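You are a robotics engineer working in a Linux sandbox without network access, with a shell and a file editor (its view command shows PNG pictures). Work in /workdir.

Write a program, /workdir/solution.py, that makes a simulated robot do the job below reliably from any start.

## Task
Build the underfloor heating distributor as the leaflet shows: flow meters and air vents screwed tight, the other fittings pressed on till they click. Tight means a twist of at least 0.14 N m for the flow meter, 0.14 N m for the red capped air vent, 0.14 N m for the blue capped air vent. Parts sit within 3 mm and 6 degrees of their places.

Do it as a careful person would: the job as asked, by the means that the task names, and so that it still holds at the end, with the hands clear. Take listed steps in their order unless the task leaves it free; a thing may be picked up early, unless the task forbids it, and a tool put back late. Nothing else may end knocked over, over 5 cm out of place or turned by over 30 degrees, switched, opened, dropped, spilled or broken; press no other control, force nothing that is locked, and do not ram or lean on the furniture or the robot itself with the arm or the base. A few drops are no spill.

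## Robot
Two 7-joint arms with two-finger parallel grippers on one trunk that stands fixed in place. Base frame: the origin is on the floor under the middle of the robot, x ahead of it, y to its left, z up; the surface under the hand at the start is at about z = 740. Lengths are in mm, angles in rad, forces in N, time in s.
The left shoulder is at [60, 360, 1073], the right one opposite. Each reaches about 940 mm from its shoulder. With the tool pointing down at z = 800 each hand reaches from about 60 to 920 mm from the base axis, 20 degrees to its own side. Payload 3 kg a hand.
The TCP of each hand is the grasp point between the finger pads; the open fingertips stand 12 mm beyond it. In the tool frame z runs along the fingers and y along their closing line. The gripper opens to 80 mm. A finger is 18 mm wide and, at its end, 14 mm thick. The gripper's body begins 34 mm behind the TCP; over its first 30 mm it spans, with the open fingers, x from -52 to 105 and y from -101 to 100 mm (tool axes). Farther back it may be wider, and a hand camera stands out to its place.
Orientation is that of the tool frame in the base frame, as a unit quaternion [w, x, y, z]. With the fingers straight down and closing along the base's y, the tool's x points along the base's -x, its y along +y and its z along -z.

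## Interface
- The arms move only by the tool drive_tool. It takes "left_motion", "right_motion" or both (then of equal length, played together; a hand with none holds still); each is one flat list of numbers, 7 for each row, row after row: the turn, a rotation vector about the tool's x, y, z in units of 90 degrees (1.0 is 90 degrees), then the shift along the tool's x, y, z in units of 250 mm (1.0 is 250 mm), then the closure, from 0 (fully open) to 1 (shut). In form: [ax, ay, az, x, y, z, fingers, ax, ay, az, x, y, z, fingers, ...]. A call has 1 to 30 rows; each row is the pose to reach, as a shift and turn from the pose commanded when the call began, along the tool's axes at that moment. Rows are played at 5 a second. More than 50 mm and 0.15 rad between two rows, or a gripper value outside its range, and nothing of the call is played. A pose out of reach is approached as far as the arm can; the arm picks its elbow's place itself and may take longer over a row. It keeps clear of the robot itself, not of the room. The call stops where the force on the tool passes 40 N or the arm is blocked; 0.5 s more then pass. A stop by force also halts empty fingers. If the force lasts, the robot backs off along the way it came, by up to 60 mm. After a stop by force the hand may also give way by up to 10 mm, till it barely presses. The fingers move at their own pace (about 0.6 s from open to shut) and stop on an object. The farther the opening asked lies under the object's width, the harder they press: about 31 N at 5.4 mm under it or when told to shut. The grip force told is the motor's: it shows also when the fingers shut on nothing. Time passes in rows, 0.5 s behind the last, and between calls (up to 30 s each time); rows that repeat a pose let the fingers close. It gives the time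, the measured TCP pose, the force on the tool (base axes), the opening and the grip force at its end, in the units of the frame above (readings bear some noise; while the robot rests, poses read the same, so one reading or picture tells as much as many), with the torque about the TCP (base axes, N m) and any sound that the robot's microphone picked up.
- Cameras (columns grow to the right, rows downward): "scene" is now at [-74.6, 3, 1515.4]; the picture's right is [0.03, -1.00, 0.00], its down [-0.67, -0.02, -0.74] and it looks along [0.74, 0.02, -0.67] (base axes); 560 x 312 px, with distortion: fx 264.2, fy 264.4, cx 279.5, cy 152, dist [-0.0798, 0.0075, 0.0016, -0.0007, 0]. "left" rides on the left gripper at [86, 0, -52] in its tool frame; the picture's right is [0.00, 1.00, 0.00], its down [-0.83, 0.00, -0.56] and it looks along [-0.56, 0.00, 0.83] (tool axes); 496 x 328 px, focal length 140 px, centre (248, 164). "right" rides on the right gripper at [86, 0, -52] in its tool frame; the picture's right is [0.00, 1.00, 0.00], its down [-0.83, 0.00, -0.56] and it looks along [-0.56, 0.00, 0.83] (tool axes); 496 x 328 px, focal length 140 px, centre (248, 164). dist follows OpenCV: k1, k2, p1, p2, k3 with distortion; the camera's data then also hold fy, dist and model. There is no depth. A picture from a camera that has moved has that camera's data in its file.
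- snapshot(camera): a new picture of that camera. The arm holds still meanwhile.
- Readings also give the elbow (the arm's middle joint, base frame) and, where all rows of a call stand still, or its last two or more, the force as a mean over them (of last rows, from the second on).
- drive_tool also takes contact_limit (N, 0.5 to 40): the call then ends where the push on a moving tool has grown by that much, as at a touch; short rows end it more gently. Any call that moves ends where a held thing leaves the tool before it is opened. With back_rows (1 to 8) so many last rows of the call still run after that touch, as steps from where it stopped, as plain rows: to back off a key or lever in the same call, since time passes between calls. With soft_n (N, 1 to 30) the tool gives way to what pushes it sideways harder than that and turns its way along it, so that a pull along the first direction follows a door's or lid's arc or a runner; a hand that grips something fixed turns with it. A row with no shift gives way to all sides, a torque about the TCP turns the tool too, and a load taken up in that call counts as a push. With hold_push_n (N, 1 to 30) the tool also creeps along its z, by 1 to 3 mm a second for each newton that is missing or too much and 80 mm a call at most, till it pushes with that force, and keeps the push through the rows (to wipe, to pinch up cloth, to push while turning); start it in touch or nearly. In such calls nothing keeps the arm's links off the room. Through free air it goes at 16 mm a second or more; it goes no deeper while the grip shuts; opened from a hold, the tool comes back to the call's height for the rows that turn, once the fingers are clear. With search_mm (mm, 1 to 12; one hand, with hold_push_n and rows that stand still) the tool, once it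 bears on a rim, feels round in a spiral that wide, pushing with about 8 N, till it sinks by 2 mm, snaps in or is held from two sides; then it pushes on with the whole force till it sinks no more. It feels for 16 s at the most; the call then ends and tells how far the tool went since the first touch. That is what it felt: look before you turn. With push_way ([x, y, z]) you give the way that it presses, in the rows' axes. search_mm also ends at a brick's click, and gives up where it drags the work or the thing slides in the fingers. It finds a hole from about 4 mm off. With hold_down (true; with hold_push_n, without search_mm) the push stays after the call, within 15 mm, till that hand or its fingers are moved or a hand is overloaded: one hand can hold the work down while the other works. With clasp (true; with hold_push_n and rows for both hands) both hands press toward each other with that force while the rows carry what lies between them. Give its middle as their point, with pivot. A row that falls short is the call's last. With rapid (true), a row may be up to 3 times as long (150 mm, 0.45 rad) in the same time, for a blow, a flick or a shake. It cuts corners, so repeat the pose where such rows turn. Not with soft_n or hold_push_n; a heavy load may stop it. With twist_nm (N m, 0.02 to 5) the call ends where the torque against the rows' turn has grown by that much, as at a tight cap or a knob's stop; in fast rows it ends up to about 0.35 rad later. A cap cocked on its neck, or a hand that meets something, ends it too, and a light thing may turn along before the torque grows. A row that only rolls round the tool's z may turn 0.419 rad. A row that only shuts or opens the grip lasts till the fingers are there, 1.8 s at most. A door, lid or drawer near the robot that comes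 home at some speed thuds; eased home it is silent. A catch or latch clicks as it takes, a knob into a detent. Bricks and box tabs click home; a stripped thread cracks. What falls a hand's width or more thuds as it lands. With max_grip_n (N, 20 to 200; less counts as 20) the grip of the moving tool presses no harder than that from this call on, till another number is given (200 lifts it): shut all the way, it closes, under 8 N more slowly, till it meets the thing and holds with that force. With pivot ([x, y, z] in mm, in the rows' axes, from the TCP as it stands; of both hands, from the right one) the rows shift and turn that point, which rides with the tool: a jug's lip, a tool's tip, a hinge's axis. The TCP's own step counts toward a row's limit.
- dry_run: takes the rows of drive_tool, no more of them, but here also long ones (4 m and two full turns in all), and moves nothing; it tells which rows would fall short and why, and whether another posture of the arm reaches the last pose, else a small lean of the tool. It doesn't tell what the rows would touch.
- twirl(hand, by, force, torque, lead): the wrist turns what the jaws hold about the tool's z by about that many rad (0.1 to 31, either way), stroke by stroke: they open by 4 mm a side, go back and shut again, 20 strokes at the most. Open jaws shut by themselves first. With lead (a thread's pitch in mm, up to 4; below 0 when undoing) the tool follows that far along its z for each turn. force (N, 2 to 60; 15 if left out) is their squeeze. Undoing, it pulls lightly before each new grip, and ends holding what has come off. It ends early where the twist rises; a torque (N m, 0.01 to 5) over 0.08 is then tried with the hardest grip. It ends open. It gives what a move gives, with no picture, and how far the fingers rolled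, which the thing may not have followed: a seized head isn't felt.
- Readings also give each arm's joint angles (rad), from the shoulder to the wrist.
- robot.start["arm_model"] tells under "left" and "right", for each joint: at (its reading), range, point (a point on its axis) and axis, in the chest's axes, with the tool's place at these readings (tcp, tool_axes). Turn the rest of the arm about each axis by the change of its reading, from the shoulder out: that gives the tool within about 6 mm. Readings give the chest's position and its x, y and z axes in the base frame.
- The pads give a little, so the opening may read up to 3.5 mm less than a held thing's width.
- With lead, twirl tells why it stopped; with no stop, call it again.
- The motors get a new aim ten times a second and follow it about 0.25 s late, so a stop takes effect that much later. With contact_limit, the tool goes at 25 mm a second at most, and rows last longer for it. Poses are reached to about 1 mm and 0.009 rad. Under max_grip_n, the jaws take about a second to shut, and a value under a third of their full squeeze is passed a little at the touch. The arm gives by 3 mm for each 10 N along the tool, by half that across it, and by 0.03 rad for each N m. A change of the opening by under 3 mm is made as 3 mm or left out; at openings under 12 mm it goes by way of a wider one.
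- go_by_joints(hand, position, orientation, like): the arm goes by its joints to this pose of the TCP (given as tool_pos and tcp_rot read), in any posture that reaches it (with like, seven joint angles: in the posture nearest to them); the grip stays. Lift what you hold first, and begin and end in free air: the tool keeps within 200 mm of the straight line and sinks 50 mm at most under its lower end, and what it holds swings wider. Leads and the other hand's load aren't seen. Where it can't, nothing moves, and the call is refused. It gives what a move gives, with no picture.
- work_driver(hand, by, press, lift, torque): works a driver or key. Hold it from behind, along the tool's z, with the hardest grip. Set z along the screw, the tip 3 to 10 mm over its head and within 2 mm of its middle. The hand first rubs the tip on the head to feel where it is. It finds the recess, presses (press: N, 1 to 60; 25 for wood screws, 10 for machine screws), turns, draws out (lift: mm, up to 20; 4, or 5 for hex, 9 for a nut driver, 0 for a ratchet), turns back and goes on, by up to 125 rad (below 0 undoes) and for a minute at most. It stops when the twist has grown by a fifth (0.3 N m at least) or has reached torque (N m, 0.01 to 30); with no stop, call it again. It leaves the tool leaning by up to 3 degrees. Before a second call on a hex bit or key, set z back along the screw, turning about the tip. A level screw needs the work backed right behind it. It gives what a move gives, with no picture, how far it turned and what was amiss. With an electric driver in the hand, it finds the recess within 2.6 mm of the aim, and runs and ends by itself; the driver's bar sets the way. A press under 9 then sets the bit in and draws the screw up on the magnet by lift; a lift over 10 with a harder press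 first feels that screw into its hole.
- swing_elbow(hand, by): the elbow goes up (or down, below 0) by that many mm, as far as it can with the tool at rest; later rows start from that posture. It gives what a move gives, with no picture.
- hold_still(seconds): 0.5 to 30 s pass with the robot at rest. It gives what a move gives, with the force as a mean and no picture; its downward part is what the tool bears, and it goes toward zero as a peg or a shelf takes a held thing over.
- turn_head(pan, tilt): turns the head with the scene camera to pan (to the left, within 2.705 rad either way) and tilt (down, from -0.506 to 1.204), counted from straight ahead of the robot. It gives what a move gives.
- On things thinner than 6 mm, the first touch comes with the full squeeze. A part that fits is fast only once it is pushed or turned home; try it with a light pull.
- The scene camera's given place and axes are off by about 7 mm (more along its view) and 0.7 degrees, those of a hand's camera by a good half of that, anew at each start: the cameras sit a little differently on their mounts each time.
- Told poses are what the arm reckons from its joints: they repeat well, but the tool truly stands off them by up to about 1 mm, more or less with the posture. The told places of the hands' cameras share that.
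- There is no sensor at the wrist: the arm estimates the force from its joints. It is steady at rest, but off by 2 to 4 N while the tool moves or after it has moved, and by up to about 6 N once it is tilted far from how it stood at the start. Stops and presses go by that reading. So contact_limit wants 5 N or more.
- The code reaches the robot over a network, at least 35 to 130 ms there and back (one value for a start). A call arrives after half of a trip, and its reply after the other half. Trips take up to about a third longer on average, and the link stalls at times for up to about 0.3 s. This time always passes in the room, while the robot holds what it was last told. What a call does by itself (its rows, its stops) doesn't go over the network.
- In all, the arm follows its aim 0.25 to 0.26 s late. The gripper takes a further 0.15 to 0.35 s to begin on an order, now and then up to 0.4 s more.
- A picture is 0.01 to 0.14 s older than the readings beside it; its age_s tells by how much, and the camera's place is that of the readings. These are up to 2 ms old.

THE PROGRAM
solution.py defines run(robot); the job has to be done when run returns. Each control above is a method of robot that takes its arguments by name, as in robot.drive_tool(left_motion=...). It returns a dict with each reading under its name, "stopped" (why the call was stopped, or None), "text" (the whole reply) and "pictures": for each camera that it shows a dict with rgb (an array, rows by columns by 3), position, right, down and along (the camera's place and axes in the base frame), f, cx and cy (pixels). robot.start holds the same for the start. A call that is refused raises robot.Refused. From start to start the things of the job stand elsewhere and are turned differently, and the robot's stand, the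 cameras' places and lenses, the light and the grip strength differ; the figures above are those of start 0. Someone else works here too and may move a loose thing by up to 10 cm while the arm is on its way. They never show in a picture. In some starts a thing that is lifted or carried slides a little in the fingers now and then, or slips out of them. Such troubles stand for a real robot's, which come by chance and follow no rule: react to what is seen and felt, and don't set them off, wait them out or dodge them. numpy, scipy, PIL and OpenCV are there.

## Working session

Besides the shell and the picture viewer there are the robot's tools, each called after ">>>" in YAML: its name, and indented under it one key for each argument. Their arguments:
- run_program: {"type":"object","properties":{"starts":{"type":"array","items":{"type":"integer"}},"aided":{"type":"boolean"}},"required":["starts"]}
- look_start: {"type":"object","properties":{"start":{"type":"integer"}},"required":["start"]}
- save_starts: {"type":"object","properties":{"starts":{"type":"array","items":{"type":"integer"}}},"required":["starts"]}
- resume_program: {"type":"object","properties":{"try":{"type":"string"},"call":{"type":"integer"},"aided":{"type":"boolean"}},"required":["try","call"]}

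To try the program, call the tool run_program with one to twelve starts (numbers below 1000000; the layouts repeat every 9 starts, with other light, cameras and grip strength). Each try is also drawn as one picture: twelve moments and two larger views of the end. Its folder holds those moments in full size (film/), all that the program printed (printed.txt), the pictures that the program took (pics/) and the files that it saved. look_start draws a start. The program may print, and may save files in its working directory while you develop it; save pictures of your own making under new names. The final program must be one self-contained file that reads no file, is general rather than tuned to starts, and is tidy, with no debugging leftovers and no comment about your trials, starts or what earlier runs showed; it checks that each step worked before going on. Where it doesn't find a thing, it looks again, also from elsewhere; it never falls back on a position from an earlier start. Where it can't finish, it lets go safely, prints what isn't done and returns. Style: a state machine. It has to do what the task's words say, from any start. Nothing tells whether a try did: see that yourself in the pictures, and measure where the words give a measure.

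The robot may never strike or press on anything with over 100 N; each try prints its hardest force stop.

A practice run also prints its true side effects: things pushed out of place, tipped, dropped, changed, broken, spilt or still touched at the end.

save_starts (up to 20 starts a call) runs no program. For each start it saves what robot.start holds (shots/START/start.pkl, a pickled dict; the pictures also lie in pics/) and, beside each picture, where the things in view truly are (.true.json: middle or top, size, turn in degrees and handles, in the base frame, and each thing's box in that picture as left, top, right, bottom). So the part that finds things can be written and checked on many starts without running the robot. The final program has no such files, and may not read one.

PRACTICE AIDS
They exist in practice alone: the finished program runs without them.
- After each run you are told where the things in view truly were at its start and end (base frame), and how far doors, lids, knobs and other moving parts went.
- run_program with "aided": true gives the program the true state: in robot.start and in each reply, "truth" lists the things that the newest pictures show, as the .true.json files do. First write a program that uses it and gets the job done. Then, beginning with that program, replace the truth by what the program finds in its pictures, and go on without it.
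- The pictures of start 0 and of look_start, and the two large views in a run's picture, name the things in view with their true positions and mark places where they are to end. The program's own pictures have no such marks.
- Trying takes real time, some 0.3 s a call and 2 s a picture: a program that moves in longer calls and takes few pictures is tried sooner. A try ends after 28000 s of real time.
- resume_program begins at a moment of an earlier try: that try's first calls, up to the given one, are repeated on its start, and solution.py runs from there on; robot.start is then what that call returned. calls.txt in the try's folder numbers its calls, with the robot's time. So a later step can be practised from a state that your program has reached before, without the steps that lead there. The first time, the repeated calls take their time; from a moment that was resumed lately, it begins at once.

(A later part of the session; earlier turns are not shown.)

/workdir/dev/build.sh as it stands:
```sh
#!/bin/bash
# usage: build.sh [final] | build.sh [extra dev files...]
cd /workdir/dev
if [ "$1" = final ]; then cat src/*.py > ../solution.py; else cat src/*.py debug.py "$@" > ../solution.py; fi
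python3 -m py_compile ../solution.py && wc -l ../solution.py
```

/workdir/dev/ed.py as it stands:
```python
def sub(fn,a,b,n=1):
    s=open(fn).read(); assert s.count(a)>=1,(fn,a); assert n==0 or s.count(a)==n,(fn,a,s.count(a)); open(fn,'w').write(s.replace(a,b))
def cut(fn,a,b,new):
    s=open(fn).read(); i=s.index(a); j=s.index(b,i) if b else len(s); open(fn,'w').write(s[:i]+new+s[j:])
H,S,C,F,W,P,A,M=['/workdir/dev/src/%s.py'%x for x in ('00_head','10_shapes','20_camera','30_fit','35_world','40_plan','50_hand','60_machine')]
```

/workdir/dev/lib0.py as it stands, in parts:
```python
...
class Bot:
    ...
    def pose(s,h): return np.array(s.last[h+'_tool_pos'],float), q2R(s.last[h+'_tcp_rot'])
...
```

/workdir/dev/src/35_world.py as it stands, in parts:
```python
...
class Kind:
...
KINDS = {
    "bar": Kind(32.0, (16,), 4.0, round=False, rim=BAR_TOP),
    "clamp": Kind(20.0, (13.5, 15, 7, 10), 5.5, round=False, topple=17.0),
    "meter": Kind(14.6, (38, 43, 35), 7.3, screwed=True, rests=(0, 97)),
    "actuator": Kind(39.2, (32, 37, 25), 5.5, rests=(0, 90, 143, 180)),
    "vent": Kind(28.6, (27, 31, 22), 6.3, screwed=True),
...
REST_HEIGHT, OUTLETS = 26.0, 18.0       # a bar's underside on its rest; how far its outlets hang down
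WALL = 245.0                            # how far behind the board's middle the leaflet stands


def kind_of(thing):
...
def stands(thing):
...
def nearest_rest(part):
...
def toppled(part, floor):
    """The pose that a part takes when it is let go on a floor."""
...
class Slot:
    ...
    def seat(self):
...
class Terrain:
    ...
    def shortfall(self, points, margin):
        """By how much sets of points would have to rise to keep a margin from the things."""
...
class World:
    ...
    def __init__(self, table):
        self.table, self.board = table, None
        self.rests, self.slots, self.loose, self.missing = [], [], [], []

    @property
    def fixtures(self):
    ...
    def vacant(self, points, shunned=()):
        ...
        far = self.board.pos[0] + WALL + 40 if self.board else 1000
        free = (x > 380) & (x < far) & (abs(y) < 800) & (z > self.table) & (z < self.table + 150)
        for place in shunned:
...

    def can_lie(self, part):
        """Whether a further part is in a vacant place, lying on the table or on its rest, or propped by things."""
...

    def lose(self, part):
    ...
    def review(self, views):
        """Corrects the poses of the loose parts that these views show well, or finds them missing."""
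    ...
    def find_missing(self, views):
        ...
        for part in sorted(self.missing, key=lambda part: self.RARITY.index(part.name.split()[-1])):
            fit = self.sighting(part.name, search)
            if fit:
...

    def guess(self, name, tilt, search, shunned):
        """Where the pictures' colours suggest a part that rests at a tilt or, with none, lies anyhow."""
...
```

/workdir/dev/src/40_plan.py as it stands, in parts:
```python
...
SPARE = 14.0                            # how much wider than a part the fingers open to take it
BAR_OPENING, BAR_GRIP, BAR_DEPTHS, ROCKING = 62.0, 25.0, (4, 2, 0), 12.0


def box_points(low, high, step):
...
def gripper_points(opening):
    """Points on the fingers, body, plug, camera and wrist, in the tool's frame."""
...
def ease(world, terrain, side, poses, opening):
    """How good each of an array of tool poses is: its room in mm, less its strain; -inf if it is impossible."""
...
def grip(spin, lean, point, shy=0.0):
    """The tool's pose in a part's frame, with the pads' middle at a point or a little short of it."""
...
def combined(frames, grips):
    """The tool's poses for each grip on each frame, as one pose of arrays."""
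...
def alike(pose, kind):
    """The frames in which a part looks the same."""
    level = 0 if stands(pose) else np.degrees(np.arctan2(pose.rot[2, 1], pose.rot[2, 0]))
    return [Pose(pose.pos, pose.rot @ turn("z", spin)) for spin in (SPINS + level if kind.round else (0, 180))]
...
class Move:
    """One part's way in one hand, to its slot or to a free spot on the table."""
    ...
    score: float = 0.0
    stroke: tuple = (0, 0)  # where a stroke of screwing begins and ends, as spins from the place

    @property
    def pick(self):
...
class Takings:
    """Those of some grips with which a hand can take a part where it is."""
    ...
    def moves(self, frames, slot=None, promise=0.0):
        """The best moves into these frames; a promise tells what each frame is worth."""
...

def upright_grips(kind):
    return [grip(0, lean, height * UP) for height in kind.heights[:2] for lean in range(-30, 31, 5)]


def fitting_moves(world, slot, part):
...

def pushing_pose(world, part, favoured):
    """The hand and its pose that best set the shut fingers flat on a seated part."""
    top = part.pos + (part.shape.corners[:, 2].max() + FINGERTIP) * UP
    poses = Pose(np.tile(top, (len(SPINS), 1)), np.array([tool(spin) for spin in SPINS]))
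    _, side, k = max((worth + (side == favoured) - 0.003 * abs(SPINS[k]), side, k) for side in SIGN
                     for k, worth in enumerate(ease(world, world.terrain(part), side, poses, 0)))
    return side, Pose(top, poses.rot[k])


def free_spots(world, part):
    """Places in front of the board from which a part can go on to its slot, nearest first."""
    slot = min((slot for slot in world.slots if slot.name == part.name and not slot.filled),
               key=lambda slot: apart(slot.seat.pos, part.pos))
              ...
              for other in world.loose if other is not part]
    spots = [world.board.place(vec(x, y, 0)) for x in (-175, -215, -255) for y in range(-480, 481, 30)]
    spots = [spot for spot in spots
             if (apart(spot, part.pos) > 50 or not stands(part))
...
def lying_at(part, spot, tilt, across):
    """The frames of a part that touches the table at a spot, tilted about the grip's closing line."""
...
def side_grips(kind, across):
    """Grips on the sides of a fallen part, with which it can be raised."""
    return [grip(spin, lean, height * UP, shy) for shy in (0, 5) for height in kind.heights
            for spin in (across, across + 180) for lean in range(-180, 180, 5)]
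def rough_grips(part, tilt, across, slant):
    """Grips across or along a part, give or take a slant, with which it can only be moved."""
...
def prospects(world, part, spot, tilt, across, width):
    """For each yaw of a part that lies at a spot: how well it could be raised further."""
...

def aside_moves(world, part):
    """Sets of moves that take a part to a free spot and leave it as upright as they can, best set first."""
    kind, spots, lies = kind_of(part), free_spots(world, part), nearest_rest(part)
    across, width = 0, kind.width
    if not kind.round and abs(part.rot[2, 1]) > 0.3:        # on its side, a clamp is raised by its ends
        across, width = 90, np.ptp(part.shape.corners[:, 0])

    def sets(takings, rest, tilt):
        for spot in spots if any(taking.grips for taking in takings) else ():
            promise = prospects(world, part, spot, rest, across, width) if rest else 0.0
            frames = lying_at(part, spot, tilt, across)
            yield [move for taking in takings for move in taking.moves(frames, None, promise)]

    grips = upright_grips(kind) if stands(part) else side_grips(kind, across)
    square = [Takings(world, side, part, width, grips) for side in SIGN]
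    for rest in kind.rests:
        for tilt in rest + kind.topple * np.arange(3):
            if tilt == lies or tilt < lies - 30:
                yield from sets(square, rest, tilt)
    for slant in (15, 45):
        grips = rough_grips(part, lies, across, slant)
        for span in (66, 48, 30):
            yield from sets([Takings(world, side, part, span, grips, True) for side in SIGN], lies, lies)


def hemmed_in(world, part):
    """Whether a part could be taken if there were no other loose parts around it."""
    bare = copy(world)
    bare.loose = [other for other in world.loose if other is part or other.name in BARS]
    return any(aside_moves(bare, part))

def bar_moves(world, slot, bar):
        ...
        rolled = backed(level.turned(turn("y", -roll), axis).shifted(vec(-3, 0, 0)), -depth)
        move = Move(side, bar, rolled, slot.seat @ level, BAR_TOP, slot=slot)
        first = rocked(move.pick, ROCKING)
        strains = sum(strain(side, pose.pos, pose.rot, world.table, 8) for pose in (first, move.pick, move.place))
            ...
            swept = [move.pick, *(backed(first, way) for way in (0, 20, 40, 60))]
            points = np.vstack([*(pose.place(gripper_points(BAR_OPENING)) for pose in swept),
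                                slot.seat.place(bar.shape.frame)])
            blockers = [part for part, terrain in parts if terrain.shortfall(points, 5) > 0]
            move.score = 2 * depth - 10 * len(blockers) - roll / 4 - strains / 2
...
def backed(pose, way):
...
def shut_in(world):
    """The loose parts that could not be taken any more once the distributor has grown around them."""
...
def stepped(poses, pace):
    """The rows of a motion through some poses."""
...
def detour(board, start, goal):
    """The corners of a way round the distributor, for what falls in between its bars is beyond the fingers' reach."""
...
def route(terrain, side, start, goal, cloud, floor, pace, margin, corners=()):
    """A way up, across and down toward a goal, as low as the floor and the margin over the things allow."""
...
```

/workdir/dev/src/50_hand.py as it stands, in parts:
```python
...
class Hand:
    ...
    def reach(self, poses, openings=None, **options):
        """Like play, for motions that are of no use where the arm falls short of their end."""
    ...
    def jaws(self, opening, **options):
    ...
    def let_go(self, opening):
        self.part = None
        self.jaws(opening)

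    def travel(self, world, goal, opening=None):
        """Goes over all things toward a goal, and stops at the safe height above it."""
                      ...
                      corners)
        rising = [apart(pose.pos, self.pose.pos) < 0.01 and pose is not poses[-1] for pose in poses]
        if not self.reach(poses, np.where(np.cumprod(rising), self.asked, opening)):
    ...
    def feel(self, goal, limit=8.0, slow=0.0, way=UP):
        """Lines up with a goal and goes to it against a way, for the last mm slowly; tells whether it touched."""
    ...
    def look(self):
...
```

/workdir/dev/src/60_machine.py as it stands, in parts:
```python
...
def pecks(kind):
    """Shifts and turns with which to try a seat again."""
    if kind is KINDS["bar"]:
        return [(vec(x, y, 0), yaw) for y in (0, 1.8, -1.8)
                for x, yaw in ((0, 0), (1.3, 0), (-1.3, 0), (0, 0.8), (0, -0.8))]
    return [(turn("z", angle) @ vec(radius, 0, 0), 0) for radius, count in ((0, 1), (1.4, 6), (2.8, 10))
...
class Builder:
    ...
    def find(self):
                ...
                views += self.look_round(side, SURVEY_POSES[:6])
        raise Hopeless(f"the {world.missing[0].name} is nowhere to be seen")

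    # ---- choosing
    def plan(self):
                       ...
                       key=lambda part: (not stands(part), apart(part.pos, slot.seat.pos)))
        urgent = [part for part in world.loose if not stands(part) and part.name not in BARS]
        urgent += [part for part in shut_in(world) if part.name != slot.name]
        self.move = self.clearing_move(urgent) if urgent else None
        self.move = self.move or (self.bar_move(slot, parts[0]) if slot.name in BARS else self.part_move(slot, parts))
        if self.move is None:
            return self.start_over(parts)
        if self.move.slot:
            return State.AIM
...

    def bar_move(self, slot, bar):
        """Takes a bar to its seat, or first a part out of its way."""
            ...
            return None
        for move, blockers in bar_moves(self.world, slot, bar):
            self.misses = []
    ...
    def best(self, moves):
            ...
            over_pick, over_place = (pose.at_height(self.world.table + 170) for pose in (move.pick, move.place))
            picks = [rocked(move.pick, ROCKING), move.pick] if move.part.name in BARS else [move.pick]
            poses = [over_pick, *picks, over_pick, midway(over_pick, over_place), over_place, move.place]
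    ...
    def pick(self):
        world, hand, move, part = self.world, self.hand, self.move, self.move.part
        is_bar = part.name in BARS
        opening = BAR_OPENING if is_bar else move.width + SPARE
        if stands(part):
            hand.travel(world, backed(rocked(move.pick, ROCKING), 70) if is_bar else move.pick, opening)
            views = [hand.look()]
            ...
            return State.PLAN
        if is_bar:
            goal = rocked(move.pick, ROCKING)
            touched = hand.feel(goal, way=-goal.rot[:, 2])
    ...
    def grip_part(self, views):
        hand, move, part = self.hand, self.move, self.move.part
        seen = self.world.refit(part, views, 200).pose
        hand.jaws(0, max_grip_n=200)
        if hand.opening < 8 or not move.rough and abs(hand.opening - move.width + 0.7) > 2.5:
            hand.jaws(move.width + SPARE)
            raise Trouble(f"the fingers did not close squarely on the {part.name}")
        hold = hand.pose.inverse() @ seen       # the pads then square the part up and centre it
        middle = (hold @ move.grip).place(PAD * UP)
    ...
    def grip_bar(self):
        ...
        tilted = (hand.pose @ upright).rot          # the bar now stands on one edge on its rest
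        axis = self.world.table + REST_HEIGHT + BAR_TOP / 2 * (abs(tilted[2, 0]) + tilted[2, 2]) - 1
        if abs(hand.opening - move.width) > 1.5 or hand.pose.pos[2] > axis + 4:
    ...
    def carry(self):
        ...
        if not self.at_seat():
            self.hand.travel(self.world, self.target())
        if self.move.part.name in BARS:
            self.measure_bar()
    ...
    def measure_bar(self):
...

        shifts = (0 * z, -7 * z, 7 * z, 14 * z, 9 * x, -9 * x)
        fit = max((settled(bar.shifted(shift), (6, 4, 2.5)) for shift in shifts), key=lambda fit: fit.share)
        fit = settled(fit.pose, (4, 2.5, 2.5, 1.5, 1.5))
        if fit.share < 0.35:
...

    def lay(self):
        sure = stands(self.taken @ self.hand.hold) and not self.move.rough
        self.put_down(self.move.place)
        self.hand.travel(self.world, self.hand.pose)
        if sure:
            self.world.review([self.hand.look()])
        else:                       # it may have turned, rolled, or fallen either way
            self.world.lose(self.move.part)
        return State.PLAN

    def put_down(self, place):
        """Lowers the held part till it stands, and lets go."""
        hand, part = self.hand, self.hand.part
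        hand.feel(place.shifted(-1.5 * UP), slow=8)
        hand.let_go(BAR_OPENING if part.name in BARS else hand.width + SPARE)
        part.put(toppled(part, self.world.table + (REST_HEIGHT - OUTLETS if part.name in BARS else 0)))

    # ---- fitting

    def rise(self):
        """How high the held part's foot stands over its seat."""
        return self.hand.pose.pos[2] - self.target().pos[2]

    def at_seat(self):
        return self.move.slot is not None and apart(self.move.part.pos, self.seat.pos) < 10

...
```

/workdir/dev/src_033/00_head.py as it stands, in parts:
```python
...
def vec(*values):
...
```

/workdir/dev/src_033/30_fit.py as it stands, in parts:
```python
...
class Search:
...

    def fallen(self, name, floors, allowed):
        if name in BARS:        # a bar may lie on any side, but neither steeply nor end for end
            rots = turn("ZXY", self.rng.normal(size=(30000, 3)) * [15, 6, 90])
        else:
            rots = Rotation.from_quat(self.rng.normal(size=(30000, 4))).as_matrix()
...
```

```bash
cd /workdir/dev; python3 - <<'E'
from ed import *
# pushing pose with leans
cut(P,'def pushing_pose(','def free_spots(','''def pushing_pose(world, part, favoured):
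    """The hand and its pose that best set the shut fingers on a seated part: flat, where that is in reach."""
    height, terrain, options = part.shape.corners[:, 2].max(), world.terrain(part), []
    for side, lean in product(SIGN, (0, 15)):
        poses = combined([part], [grip(spin, lean, (height + lean / 6) * UP, FINGERTIP - PAD) for spin in SPINS])
        worths = ease(world, terrain, side, poses, 0)[:, 0] - 0.003 * abs(heading(poses.rot[:, 0])) - lean / 3
        best = worths.argmax()
        options.append((worths[best] + (side == favoured), side, Pose(poses.pos[best, 0], poses.rot[best, 0])))
    return max(options, key=lambda option: option[0])[1:]


''')
# bars: grips
sub(P,'''BAR_OPENING, BAR_GRIP, BAR_DEPTHS, ROCKING = 62.0, 25.0, (4, 2, 0), 12.0
''','''BAR_OPENING, BAR_GRIP, BAR_DEPTHS, ROCKING = 62.0, 25.0, (4, 2, 0), 12.0
PINCH, PINCH_GAP = 66.0, 4.0            # the width over two studs of a bar; how far off the bar the fingers come down
''')
sub(P,'''    level = 0 if stands(pose)''','''    if kind is KINDS["bar"]:
        return [pose]
    level = 0 if stands(pose)''')
sub(P,'''    stroke: tuple = (0, 0)  # where a stroke of screwing begins and ends, as spins from the place
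''','''    stroke: tuple = (0, 0)  # where a stroke of screwing begins and ends, as spins from the place
    rolled: bool = False    # whether it takes a bar from its rest
''')
sub(P,'''def upright_grips(kind):
''','''def upright_grips(kind):
    if kind is KINDS["bar"]:
        return [grip(spin, lean, vec(0, BAR_GRIP, kind.heights[0])) for lean in (-16, -10) for spin in (90, -90)]
''')
sub(P,'''    spots = [world.board.place(vec(x, y, 0)) for x in (-175, -215, -255) for y in range(-480, 481, 30)]
''','''    rows, reach = ((-255,), 150) if part.name in BARS else ((-175, -215, -255), 480)
    spots = [world.board.place(vec(x, y, 0)) for x in rows for y in range(-reach, reach + 1, 30)]
''')
sub(P,'''    """Grips on the sides of a fallen part, with which it can be raised."""
''','''    """Grips on the sides of a fallen part, with which it can be raised; a bar is pinched by two studs or outlets."""
    if kind is KINDS["bar"]:
        leans = np.arange(-90, 91, 5)
        gaps = PINCH_GAP + (FINGERTIP - PAD) * np.cos(np.radians(leans)) + 9 * abs(np.sin(np.radians(leans)))
        return [grip(spin, lean + flip, vec(0, STUDS[2] / 2, -gap if flip else BAR_TOP + gap))
                for flip in (0, 180) for spin in (0, 180) for lean, gap in zip(leans, gaps)]
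''')
cut(P,'def aside_moves(','def hemmed_in(','''def aside_moves(world, part):
    """Sets of moves that take a part to a free spot and leave it as upright as they can, best set first."""
    kind, spots, lies, is_bar = kind_of(part), free_spots(world, part), nearest_rest(part), part.name in BARS
    across, width, terrain = 0, kind.width, world.terrain(part)
    if is_bar:
        across, width = 180 * (part.rot[2, 0] > 0), PINCH
    elif not kind.round and abs(part.rot[2, 1]) > 0.3:      # on its side, a clamp is raised by its ends
        across, width = 90, np.ptp(part.shape.corners[:, 0])

    def sets(takings, rest, tilt):
        for spot in spots if any(taking.grips for taking in takings) else ():
            promise = prospects(world, part, spot, rest, across, width) if rest else 0.0
            frames = lying_at(part, spot, tilt, across)
            points = np.array([frame.place(part.shape.frame) for frame in frames])
            room = (terrain.shortfall(points, 10) <= 0) & (points[..., 0].min(1) > EDGE + 30)
            yield [move for taking in takings for move in taking.moves(frames, None, np.where(room, promise, -np.inf))]

    grips = upright_grips(kind) if stands(part) and not is_bar else side_grips(kind, across)
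    square = [Takings(world, side, part, width, grips, is_bar) for side in SIGN]
    for rest in kind.rests:
        for tilt in rest + kind.topple * np.arange(3):
            if tilt == lies or tilt < lies - 30:
                yield from sets(square, rest, tilt)
    for slant in () if is_bar else (15, 45):
        grips = rough_grips(part, lies, across, slant)
        for span in (66, 48, 30):
            yield from sets([Takings(world, side, part, span, grips, True) for side in SIGN], lies, lies)


''')
sub(P,'''        move = Move(side, bar, rolled, slot.seat @ level, BAR_TOP, slot=slot)
''','''        move = Move(side, bar, rolled, slot.seat @ level, BAR_TOP, slot=slot, rolled=True)
''')
sub(P,'''            points = np.vstack([*(pose.place(gripper_points(BAR_OPENING)) for pose in swept),
                                slot.seat.place(bar.shape.frame)])
''','''            bars = [slot.seat, *(backed(move.pick, way) @ level.inverse() for way in (25, 50))]
            points = np.vstack([*(pose.place(gripper_points(BAR_OPENING)) for pose in swept),
                                *(pose.place(bar.shape.frame) for pose in bars)])
''')
# world
sub(W,'''    "bar": Kind(32.0, (16,), 4.0, round=False, rim=BAR_TOP),''','''    "bar": Kind(32.0, (14,), 4.0, round=False, rim=BAR_TOP, topple=4.0),''')
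sub(W,'''WALL = 245.0                            # how far behind the board's middle the leaflet stands
''','''WALL = 245.0                            # how far behind the board's middle the leaflet stands
EDGE = 380.0                            # where the table begins
''')
sub(W,'free = (x > 380) &','free = (x > EDGE) &')
sub(W,'''        self.rests, self.slots, self.loose, self.missing = [], [], [], []
''','''        self.rests, self.slots, self.loose, self.missing = [], [], [], []
        self.buried = []        # missing parts that may lie under a fallen bar
''')
sub(W,'''    def can_lie(self, part):''','''    def on_rest(self, part):
        return part.name in BARS and any(apart(part.pos, rest.pos) < 60 and part.pos[2] > self.table + REST_HEIGHT - 4
                                         for rest in self.rests)

    def can_lie(self, part):''')
sub(W,'fit = self.sighting(part.name, search)','fit = self.sighting(part, search)')
cut(W,'    def guess(self',None,'''    def guess(self, part, tilt, floor, search, shunned):
        """Where the pictures' colours suggest a part that rests at a tilt or, with none, lies anyhow."""
        allowed = partial(self.vacant, shunned=shunned)
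        yaw = np.degrees(np.arctan2(-part.rot[0, 1], part.rot[1, 1]))       # a bar does not turn far unseen
        if tilt is None:
            tops = vec(0, 0, 0, 0, 12, *(seat[2] + BAR_TOP for seat in SEATS.values()))
            return search.fallen(part.name, floor + tops, allowed, yaw)
        return search.resting(part.name, tilt, floor, allowed, (yaw - 25, yaw + 25) if part.name in BARS else (0, 360))

    def candidates(self, part, tilt, floor, search):
        """Fits of a part at the likeliest places; the best is also tried turned, for colours hardly tell its ends."""
        refit, fits, tried = partial(self.refit, views=search.views, distance=350, reaches=(4, 3, 2.5, 2, 1.5)), [], []
        for _ in range(3):
            guess, likeness = self.guess(part, tilt, floor, search, tried)
            if likeness < -0.15:
                break
            tried.append(guess.middle)
            fits.append(refit(guess))
            yield fits[-1]
        if fits and tilt not in (0, 180) and part.name not in BARS:
            best = max(fits, key=lambda fit: fit.share * (fit.points > 15)).pose
            for spin in (180, 135, -135, 45, -45, 90, -90):
                yield refit(Thing(part.name, best.turned(turn("z", spin), best.middle)))

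    def sighting(self, part, search):
        """The best fit of a part that is not yet accounted for; None if there is none."""
        best, needed, enough = None, 0.42, 0.72
        ways = [(tilt, self.table) for tilt in (*kind_of(part).rests, None)]
        if part.name in BARS:
            needed, enough, ways = 0.33, 0.5, [(0, self.table + REST_HEIGHT - OUTLETS), ways[0], ways[-1]]
        for tilt, floor in ways:
            for fit in self.candidates(part, tilt, floor, search):
                if fit.points > 15 and fit.share > needed and self.can_lie(fit.pose):
                    if fit.share > enough:
                        return fit
                    best, needed = fit, fit.share + (0.06 if stands(fit.pose) else 0.02)
        return best
''')
sub(F,'''    def fallen(self, name, floors, allowed):
        if name in BARS:        # a bar may lie on any side, but neither steeply nor end for end
            rots = turn("ZXY", self.rng.normal(size=(30000, 3)) * [15, 6, 90])
''','''    def fallen(self, name, floors, allowed, yaw):
        if name in BARS:        # a bar may lie on any side, but not steeply
            rots = turn("ZXY", self.rng.normal((yaw, 0, 0), (15, 6, 90), size=(30000, 3)))
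''')
# hand
cut(A,'    def travel(self','        rising = ','''    def travel(self, world, goal, opening=None, backing=0.0):
        """Goes over all things toward a goal, if need be backing out first, and stops at the safe height above it."""
        opening, start = self.asked if opening is None else opening, backed(self.pose, backing)
        cloud, floor, pace, margin, corners = gripper_points(max(opening, self.asked)), CRUISE, 42, MARGIN, ()
        if self.part:
            cloud = np.vstack([gripper_points(self.width), self.hold.place(self.part.shape.frame)])
            floor, pace = LOW, 28
            if self.part.name in BARS:
                floor = margin = 2 * MARGIN
            else:
                corners = detour(world.board, start.pos, goal.pos)
        poses = stepped([self.pose, start], pace) if backing else []
        poses += route(world.terrain(self.part), self.side, start, goal, cloud, world.table + floor, pace, margin,
                       corners)
''')
# machine
sub(M,'''        raise Hopeless(f"the {world.missing[0].name} is nowhere to be seen")
''','''        if all(stands(part) for part in world.loose if part.name in BARS):
            raise Hopeless(f"the {world.missing[0].name} is nowhere to be seen")
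        world.buried, world.missing = world.buried + world.missing, []
        return State.PLAN
''')
cut(M,'        urgent = [part for part in world.loose if not stands(part)','        if self.move is None:','''        urgent = [part for part in world.loose if not stands(part) and part.name not in BARS]
        urgent += [part for part in shut_in(world) if part.name != slot.name]
        bar_down = slot.name in BARS and not stands(parts[0])
        self.move = self.clearing_move(parts) if bar_down else None
        self.move = self.move or self.clearing_move(urgent) or self.rolled_move(slot, parts[0])
        self.move = self.move or self.part_move(slot, parts)
''')
cut(M,'    def bar_move(self','        for move, blockers','''    def rolled_move(self, slot, bar):
        """Takes a bar from its rest to its seat, or first a part out of its way."""
        if not (stands(bar) and self.world.on_rest(bar)):
            return None
''')
sub(M,'if move.part.name in BARS else [move.pick]','if move.rolled else [move.pick]')
sub(M,'''        is_bar = part.name in BARS
        opening = BAR_OPENING if is_bar else move.width + SPARE
''','''        opening = BAR_OPENING if move.rolled else move.width + SPARE
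''')
sub(M,'70) if is_bar else move.pick, opening)','70) if move.rolled else move.pick, opening)')
sub(M,'        if is_bar:\n','        if move.rolled:\n',2)
sub(M,'''        seen = self.world.refit(part, views, 200).pose
        hand.jaws(0, max_grip_n=200)
''','''        seen = self.world.refit(part, views, 200).pose
        if move.rough and part.name in BARS:        # its studs are short, so the fingers are set against the bar
            way = part.rot[:, 2] * np.sign(move.grip.pos[2])
            hand.feel(hand.pose.shifted(-(PINCH_GAP + 0.5) * way), slow=5, way=way)
        hand.jaws(0, max_grip_n=200)
''')
sub(M,'axis = self.world.table + REST_HEIGHT + BAR_TOP / 2','axis = move.part.pos[2] + BAR_TOP / 2')
sub(M,'''            self.hand.travel(self.world, self.target())
        if self.move''','''            self.hand.travel(self.world, self.target(), backing=90 if self.move.rolled else 0)
        if self.move''')
sub(M,'''        shifts = (0 * z, -7 * z, 7 * z, 14 * z, 9 * x, -9 * x)
        fit = max((settled(bar.shifted(shift), (6, 4, 2.5)) for shift in shifts), key=lambda fit: fit.share)
''','''        guesses = [bar.shifted(shift) for shift in (0 * z, -7 * z, 7 * z, 14 * z, 9 * x, -9 * x)]
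        if self.move.rough:         # pinched by its studs, it sags
            guesses = [bar.turned(about(angle * y), hand.pose.place(PAD * UP)) for angle in range(-48, 49, 12)]
        fit = max((settled(guess, (6, 4, 2.5)) for guess in guesses), key=lambda fit: fit.share)
''')
cut(M,'    def lay(self):','    # ---- fitting','''    def lay(self):
        world, hand, move = self.world, self.hand, self.move
        sure, place = stands(self.taken @ hand.hold) and not move.rough, move.place
        if move.part.name in BARS:
            goal = place @ move.grip.inverse()
            if goal.tilt < 45:
                self.measure_bar()
            place = goal @ hand.hold.inverse()
            world.missing, world.buried = world.missing + world.buried, []
        self.put_down(place)
        hand.travel(world, hand.pose)
        if sure:
            world.review([hand.look()])
        else:                       # it may have turned, rolled, or fallen either way
            world.lose(move.part)
        return State.PLAN

    def put_down(self, place):
        """Lowers the held part till it stands, and lets go."""
        hand, part = self.hand, self.hand.part
        hand.feel(place.shifted(-1.5 * UP), slow=8)
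        hand.let_go(BAR_OPENING if self.move.rolled else hand.width + SPARE)
        part.put(toppled(part, self.world.table + (REST_HEIGHT - OUTLETS if self.move.rolled else 0)))

''')
sub(A,'''        self.jaws(opening)
''','''        self.jaws(min(opening, 80))
''')
E
grep -n "clearing_move\|def aside\|sighting\|\.guess(" src/*.py | head -20; ./build.sh; cat t35.py | head -50
```

```text
src/20_camera.py:133:        sightings = []
src/20_camera.py:141:                sightings.append((mark, k, *pixel, 1 / (0.3 + 0.3 * coarseness[k, i, j])))
src/20_camera.py:142:        if len(sightings) > 1:
src/20_camera.py:143:            rows += sightings
src/35_world.py:183:            fit = self.sighting(part, search)
src/35_world.py:205:            guess, likeness = self.guess(part, tilt, floor, search, tried)
src/35_world.py:216:    def sighting(self, part, search):
src/40_plan.py:249:def aside_moves(world, part):
src/60_machine.py:165:        self.move = self.clearing_move(parts) if bar_down else None
src/60_machine.py:166:        self.move = self.move or self.clearing_move(urgent) or self.rolled_move(slot, parts[0])
src/60_machine.py:192:            move = self.clearing_move(blockers) if blockers else self.best([move])
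src/60_machine.py:202:        return self.best(moves) or self.clearing_move(parts)
src/60_machine.py:204:    def clearing_move(self, parts):
src/60_machine.py:206:        def aside(candidates):
2043 ../solution.py
__name__='x'; exec(open('t34.py').read())
seed,count=int(sys.argv[1]),int(sys.argv[2]); rng=np.random.default_rng(seed)
N=[x for x in pickle.load(open('nominal.pk','rb'))]
def inside(t,pts,d=0.5):
    q=np.float32((pts-t.pos)@t.rot); return ((np.einsum('sfk,nk->nsf',t.shape.normals,q)-t.shape.levels).max(2)<-d).any()
def fall(w,part,goal):
    k=kind_of(part); others=[t for t in w.things if t is not part]
    for _ in range(200):
        d=flat(goal-part.pos) if goal[0]<620 or part.pos[0]<620 else vec(-200,0,0); L=np.linalg.norm(d); p=flat(part.pos)+d/L*min(L,rng.exponential(45))+flat(rng.normal(size=2)*32)
        tilt=rng.choice(k.rests[1:],p=[.6,.2,.2] if len(k.rests)>2 else [1.]); across=0 if k.round else 90
        f=lying_at(part,p+w.table*UP,tilt,across)[0]; f=f.turned(turn('z',rng.uniform(0,360)),p)
        q=(p-w.board.pos)@w.board.rot
        if abs(q[0])<92 and abs(q[1])<119: f=f.shifted(12.1*UP)
        t=Thing(part.name,f); pts=t.place(t.shape.frame)
        if not any(inside(o,pts) for o in others if apart(o.middle,p)<o.shape.radius+40): return t
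res=[]
for n in range(count):
    lay,d,i,goal,is_slot=N[rng.integers(len(N))]; w=unpack(d); part=w.loose[i]
    if part.name in BARS: continue
    f=fall(w,part,goal); part.put(f); start=(pack(w),i); B=builder(w); steps=[]; t0=time.process_time(); ok=False; desc=T_(part)+' rel %s'%((part.middle-w.board.pos)[:2].round())
    for k in range(30):
        try: B.plan()
        except Hopeless: break
        m=B.move
        if m.slot: w.loose.remove(m.part); m.slot.filled=True; steps.append('.'); continue
        m.part.put(m.place@m.grip.inverse()); steps.append('%s%s%d'%(m.side[0],('' if m.part is part else '*')+('R' if m.rough else ''),round(m.part.tilt))); m.part.put(toppled(m.part,w.table))
        if stands(part): ok=True; break
    print('OK ' if ok else 'BAD',lay,sum(s.filled for s in w.slots),desc,steps,'%.0fs'%(time.process_time()-t0),flush=True)
    if not ok: res.append(start); pickle.dump(res,open('bad%d.pk'%seed,'wb'))
```

```bash
cd /workdir/dev; wc -l src/*.py; cat src/00_head.py src/10_shapes.py
```

```text
  112 src/00_head.py
  203 src/10_shapes.py
  168 src/20_camera.py
  183 src/30_fit.py
  228 src/35_world.py
  388 src/40_plan.py
  131 src/50_hand.py
  545 src/60_machine.py
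 1958 total
"""Builds the underfloor heating distributor in the order of its leaflet.

Lengths are in mm, angles in degrees unless noted, and places are in the robot's base frame.
"""
import re
from copy import copy
from dataclasses import dataclass
from enum import Enum
from functools import cached_property, lru_cache, partial
from itertools import product

import cv2
import numpy as np
from scipy.optimize import least_squares
from scipy.spatial.transform import Rotation

# ---------------------------------------------------------------- geometry

UP = np.array([0.0, 0.0, 1.0])
DOWN = np.diag([-1.0, 1.0, -1.0])       # fingers down, closing along the base's y
SIGN = {"left": 1, "right": -1}


def vec(*values):
    return np.array(values, float)


def unit(vectors):
    return vectors / np.linalg.norm(vectors, axis=-1, keepdims=True)


def turn(axes, angles):
    return Rotation.from_euler(axes, angles, degrees=True).as_matrix()


def tool(yaw, lean=0.0, roll=0.0):
    """Orientation of a tool that points down, rolled, leaning forward and then yawed."""
    return turn("ZYX", [yaw, -lean, roll]) @ DOWN


def heading(rots):
    """The yaw of tools: where their cameras look."""
    return np.degrees(np.arctan2(-rots[..., 1, 0], -rots[..., 0, 0]))


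def about(axes):
    """Turns about these axes, by as many degrees as they are long."""
    return Rotation.from_rotvec(axes, degrees=True).as_matrix()


def between(rot, other):
    return float(np.degrees(Rotation.from_matrix(rot.T @ other).magnitude()))


def swing(start, goal):
    """The least turn that takes one direction into another."""
    axis = np.cross(start, goal)
    return about(unit(axis + 1e-12) * np.degrees(np.arctan2(np.linalg.norm(axis), start @ goal)))


def wrap(angle, period=360.0):
    return (angle + period / 2) % period - period / 2


def ramp(values, zero, one):
    return np.clip((values - zero) / (one - zero), 0, 1)


def flat(point):
    return vec(point[0], point[1], 0.0)


def apart(a, b):
    return float(np.hypot(a[0] - b[0], a[1] - b[1]))


class Pose:
    def __init__(self, pos, rot):
        self.pos, self.rot = pos, rot

    def __matmul__(self, other):
        return Pose(self.place(other.pos), self.rot @ other.rot)

    @property
    def tilt(self):
        return float(np.degrees(np.arccos(np.clip(self.rot[2, 2], -1, 1))))

    @property
    def yaw(self):
        return float(np.degrees(np.arctan2(self.rot[1, 0], self.rot[0, 0])))

    def place(self, points):
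        return self.pos + points @ self.rot.T

    def inverse(self):
        return Pose(-self.pos @ self.rot, self.rot.T)

    def shifted(self, shift):
        return Pose(self.pos + shift, self.rot)

    def turned(self, rot, pivot):
        return Pose(pivot + rot @ (self.pos - pivot), rot @ self.rot)

    def near(self, other, way, angle):
        return np.linalg.norm(self.pos - other.pos) < way and between(self.rot, other.rot) < angle

    def at_height(self, z):
        return Pose(flat(self.pos) + z * UP, self.rot)


class Trouble(Exception):
    """A step did not go as planned."""


# ---------------------------------------------------------------- shapes of the things

RED, BLUE, WHITE, BLACK, BRASS, GREY, WOOD = range(7)      # the last two are not told apart in pictures


class Solid:
    """A convex piece of one colour between two rings of corners."""

    def __init__(self, low, high, colour):
        n = len(low)
        self.colour, self.corners = colour, np.vstack([low, high])
        this, following = np.arange(n), (np.arange(n) + 1) % n
        faces = np.vstack([np.c_[this, following, this + n], [0, 1, 2], [n, n + 1, n + 2]])
        a, b, c = self.corners[faces.T]
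        normals = unit(np.cross(b - a, c - a))
        self.normals = normals * np.sign(np.sum(normals * (a - self.corners.mean(0)), 1))[:, None]
        self.levels = np.sum(self.normals * a, 1)
        # Each edge: its two corners and the two faces that meet in it.
        self.edges = np.vstack([np.c_[this, following, this, this * 0 + n],
                                np.c_[this + n, following + n, this, this * 0 + n + 1],
                                np.c_[following, following + n, this, following]])


def block(xs, ys, zs, colour):
    ring = vec(xs[0], ys[0], xs[1], ys[0], xs[1], ys[1], xs[0], ys[1]).reshape(4, 2)
    return Solid(*(np.c_[ring, np.full(4, z)] for z in zs), colour)


def drum(radii, zs, colour, x=0.0, y=0.0, sides=20):
    """An upright cylinder or, with two radii, a cone."""
    angles = np.arange(sides) * 2 * np.pi / sides
    return Solid(*(np.c_[x + r * np.cos(angles), y + r * np.sin(angles), np.full(sides, z)]
                   for r, z in zip(np.broadcast_to(radii, 2), zs)), colour)


class Shape:
    """A thing as a set of solids in its own frame, whose origin is the middle of its foot."""

    def __init__(self, *solids):
        self.solids = solids
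        self.corners = np.vstack([s.corners for s in solids])
        self.colours = np.array([s.colour for s in solids])
        most = max(len(s.levels) for s in solids)
        self.normals = np.float32([np.resize(s.normals, (most, 3)) for s in solids])
        self.levels = np.float32([np.resize(s.levels, most) for s in solids])
        self.middle = (self.corners.min(0) + self.corners.max(0)) / 2
        self.radius = np.linalg.norm(self.corners - self.middle, axis=1).max()

    def cast(self, origins, rays):
        """How far each ray goes till it meets a solid, and which one that is."""
        normals = self.normals.reshape(-1, 3).T
        shape = (-1, *self.levels.shape)
        rates = (np.float32(rays) @ normals).reshape(shape) + np.float32(1e-9)
        steps = (self.levels - (np.float32(origins) @ normals).reshape(shape)) / rates
        enter = np.where(rates < 0, steps, -np.inf).max(2)
        leave = np.where(rates > 0, steps, np.inf).min(2)
        depths = np.where((enter < leave) & (enter > 0), enter, np.inf)
        return depths.min(1), depths.argmin(1)

    def holds(self, points):
        return (np.einsum("sfk,nk->nsf", self.normals, np.float32(points)) < self.levels).all(2).any(1)

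    @cached_property
    def frame(self):
        """Points along all edges."""
        points = np.vstack([np.linspace(*solid.corners[ends], int(np.ptp(solid.corners[ends], axis=0).max() / 6) + 2)
                            for solid in self.solids for ends in solid.edges[:, :2]])
        return points[np.unique(np.round(points / 5), axis=0, return_index=True)[1]]

    @cached_property
    def skin(self):
        """Points spread over the open surface where its colour is known: places, normals and colours."""
        rng = np.random.default_rng(0)
        rays = unit(rng.normal(size=(4000, 3)))
        origins = rng.uniform(self.corners.min(0), self.corners.max(0), rays.shape) - 2.1 * self.radius * rays
        depths, which = self.cast(origins, rays)
        colours = np.where(np.isfinite(depths), self.colours[which], GREY)
        groups = [np.flatnonzero(colours == colour) for colour in range(GREY)]
        shares = np.sqrt([len(group) for group in groups])
        hit = np.concatenate([group[:int(140 * share / shares.sum())] for group, share in zip(groups, shares)])
        points, which = origins[hit] + depths[hit, None] * rays[hit], which[hit]
        face = (np.einsum("nfk,nk->nf", self.normals[which], points) - self.levels[which]).argmax(1)
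        return np.float32(points), self.normals[which, face], colours[hit]


def prism(ring, ys, colour):
    """A piece along a bar, from the corners of its cross-section about the bar's axis."""
    return Solid(*(np.c_[ring[:, 0], np.full(len(ring), y), ring[:, 1] + 16] for y in ys), colour)


def hexagon(radius):
    angles = np.radians(np.arange(30, 390, 60))
    return radius * np.c_[np.cos(angles), np.sin(angles)]


def bevelled(half, low, high, bevel=3.5):
    side = vec(half - bevel, low, half, low + bevel, half, high - bevel, half - bevel, high).reshape(4, 2)
    return np.vstack([side, side[::-1] * [-1, 1]])


BARS = ("red bar", "blue bar")
STUDS = (0.0, -48.0, 48.0)                      # places along a bar
VENT_STUD, DIAL_STUD, WHEEL_STEM = -130.0, 126.0, 172.0
BAR_TOP = 32.0
SEATS = {"red": vec(48, 0, 68), "blue": vec(-48, 0, 40)}
BRACKETS = (88.0, -88.0)
PINS = (22.4, -22.4)


def bar_shape(colour, stud):
    return Shape(
        prism(bevelled(16, -16, 16), (-148, 147.5), GREY), prism(bevelled(15, -16.5, 14.5), (148.5, 189.5), BRASS),
        prism(hexagon(15.9), (189.5, 204), BRASS), prism(hexagon(10.8), (-157.3, -148), BRASS),
        *(block((x, x + 0.3), (-66, 66), (7, 25), colour) for x in (-16.3, 16)),
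        *(block((-20, 20), (y - 2, y + 2), (2, 29), GREY) for y in (-74, 74)),
        *(drum(13.2, (32, 32.3), colour, y=y) for y in STUDS),
        *(drum(stud, (32.3, 41), BRASS, y=y) for y in STUDS),
        *(drum(9.5, (-18, 0), GREY, y=y) for y in STUDS),
        drum(4.3, (32, 40.3), BRASS, y=VENT_STUD), drum(4.5, (32, 39.7), BRASS, y=DIAL_STUD),
        drum(4, (30.5, 41.3), GREY, y=WHEEL_STEM))


def board_shape():
    solids = [block((-97, 97), (-124, 124), (0, 12), WOOD)]
    for y in BRACKETS:
        ys = (y - 10, y + 10)
        solids.append(block((-84, 84), ys, (12, 15), GREY))
        for colour, (x, _, z) in zip((RED, BLUE), SEATS.values()):
            solids += [block((x - 28, x + 28), ys, (15, z), GREY),
                       block((x - 28.3, x - 28), (y - 8, y + 8), (z - 15, z - 1), colour)]
            for pin in PINS:
                solids += [block((x + pin - 5.4, x + pin + 5.4), ys, (z, z + 32), BLACK),
                           drum(2.4, (z + 32, z + 41), GREY, x + pin, y, 8)]
    return Shape(*solids)


def vent_shape(colour):
    return Shape(drum(11.5, (0, 10.6), BRASS), drum(14.2, (10.6, 35), BRASS), drum((14.2, 6), (35, 40), BRASS),
                 drum(7.7, (40, 48.5), colour))


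def thermometer_shape(colour):
    return Shape(drum(10, (0, 10.5), GREY), drum(16.6, (10.5, 22), colour), drum(14.1, (22, 22.4), WHITE))


def wheel_shape(colour):
    return Shape(drum(10, (0, 10), colour), drum(20, (10, 21.6), colour), drum(4.9, (21.6, 23.2), GREY))


def finger_shape():
    """A finger in the tool's axes, from the middle of the grip at its pad."""
    def ring(ys, z):
        return vec(-10, ys[0], z, 10, ys[0], z, 10, ys[1], z, -10, ys[1], z).reshape(4, 3)
    return Shape(block((-9.5, 9.5), (0, 14.5), (-7, 12.5), GREY), Solid(ring((2, 16), -7), ring((12, 30), -36), GREY))


SHAPES = {
    "finger": finger_shape(),
    "board": board_shape(),
    "rest": Shape(block((-25, 25), (-125, 125), (0, 6), WOOD),
                  *(block((-25, 25), (y - 10, y + 10), (6, 26), WOOD) for y in (-112, 112))),
    "red bar": bar_shape(RED, 5.4), "blue bar": bar_shape(BLUE, 10.3),
    "clamp": Shape(block((-28, 28), (-10, 10), (0, 14), BLACK)),
    "flow meter": Shape(drum(12.7, (0, 13), BRASS), drum(10.3, (13, 21.5), RED), drum(7.3, (21.5, 56.3), WHITE),
                        drum(7.2, (56.3, 58.9), RED)),
    "actuator": Shape(drum(16, (0, 12), GREY), drum(19.6, (12, 43.6), WHITE),
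                      drum((19.6, 12.2), (43.6, 48.4), WHITE), drum(9.2, (48.4, 50.8), BLUE)),
    "red vent": vent_shape(RED), "blue vent": vent_shape(BLUE),
    "red thermometer": thermometer_shape(RED), "blue thermometer": thermometer_shape(BLUE),
    "red wheel": wheel_shape(RED), "blue wheel": wheel_shape(BLUE),
}


class Thing(Pose):
    def __init__(self, name, pose):
        super().__init__(pose.pos, pose.rot)
        self.name, self.shape, self.reliefs = name, SHAPES[name], {}

    @property
    def middle(self):
        return self.place(self.shape.middle)

    def put(self, pose):
        self.pos, self.rot, self.reliefs = pose.pos, pose.rot, {}

    def cast(self, origins, rays):
        return self.shape.cast((origins - self.pos) @ self.rot, rays @ self.rot)

    def relief(self, margin):
        """The height of its top, grown all round by a margin, on a grid of whole mm; and where that begins."""
        if not self.reliefs:
            corners = self.place(self.shape.corners)
            low, high = np.int32(corners.min(0)) - 1, np.int32(corners.max(0)) + 2
            grid = np.dstack(np.meshgrid(*map(np.arange, low[:2], high[:2]), high[2], indexing="ij"))
            depths = np.array([self.cast(row, vec(0.001, 0.002, -1)[None])[0] for row in grid])
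            self.reliefs[0] = np.float32(np.maximum(high[2] - depths, 0)), low[:2]
        if margin not in self.reliefs:
            (heights, corner), wide = self.reliefs[0], int(margin)
            disc = np.uint8(np.hypot(*np.ogrid[-wide:wide + 1, -wide:wide + 1]) <= margin)
            self.reliefs[margin] = cv2.dilate(np.pad(heights, wide), disc) + margin, corner - wide
        return self.reliefs[margin]
```

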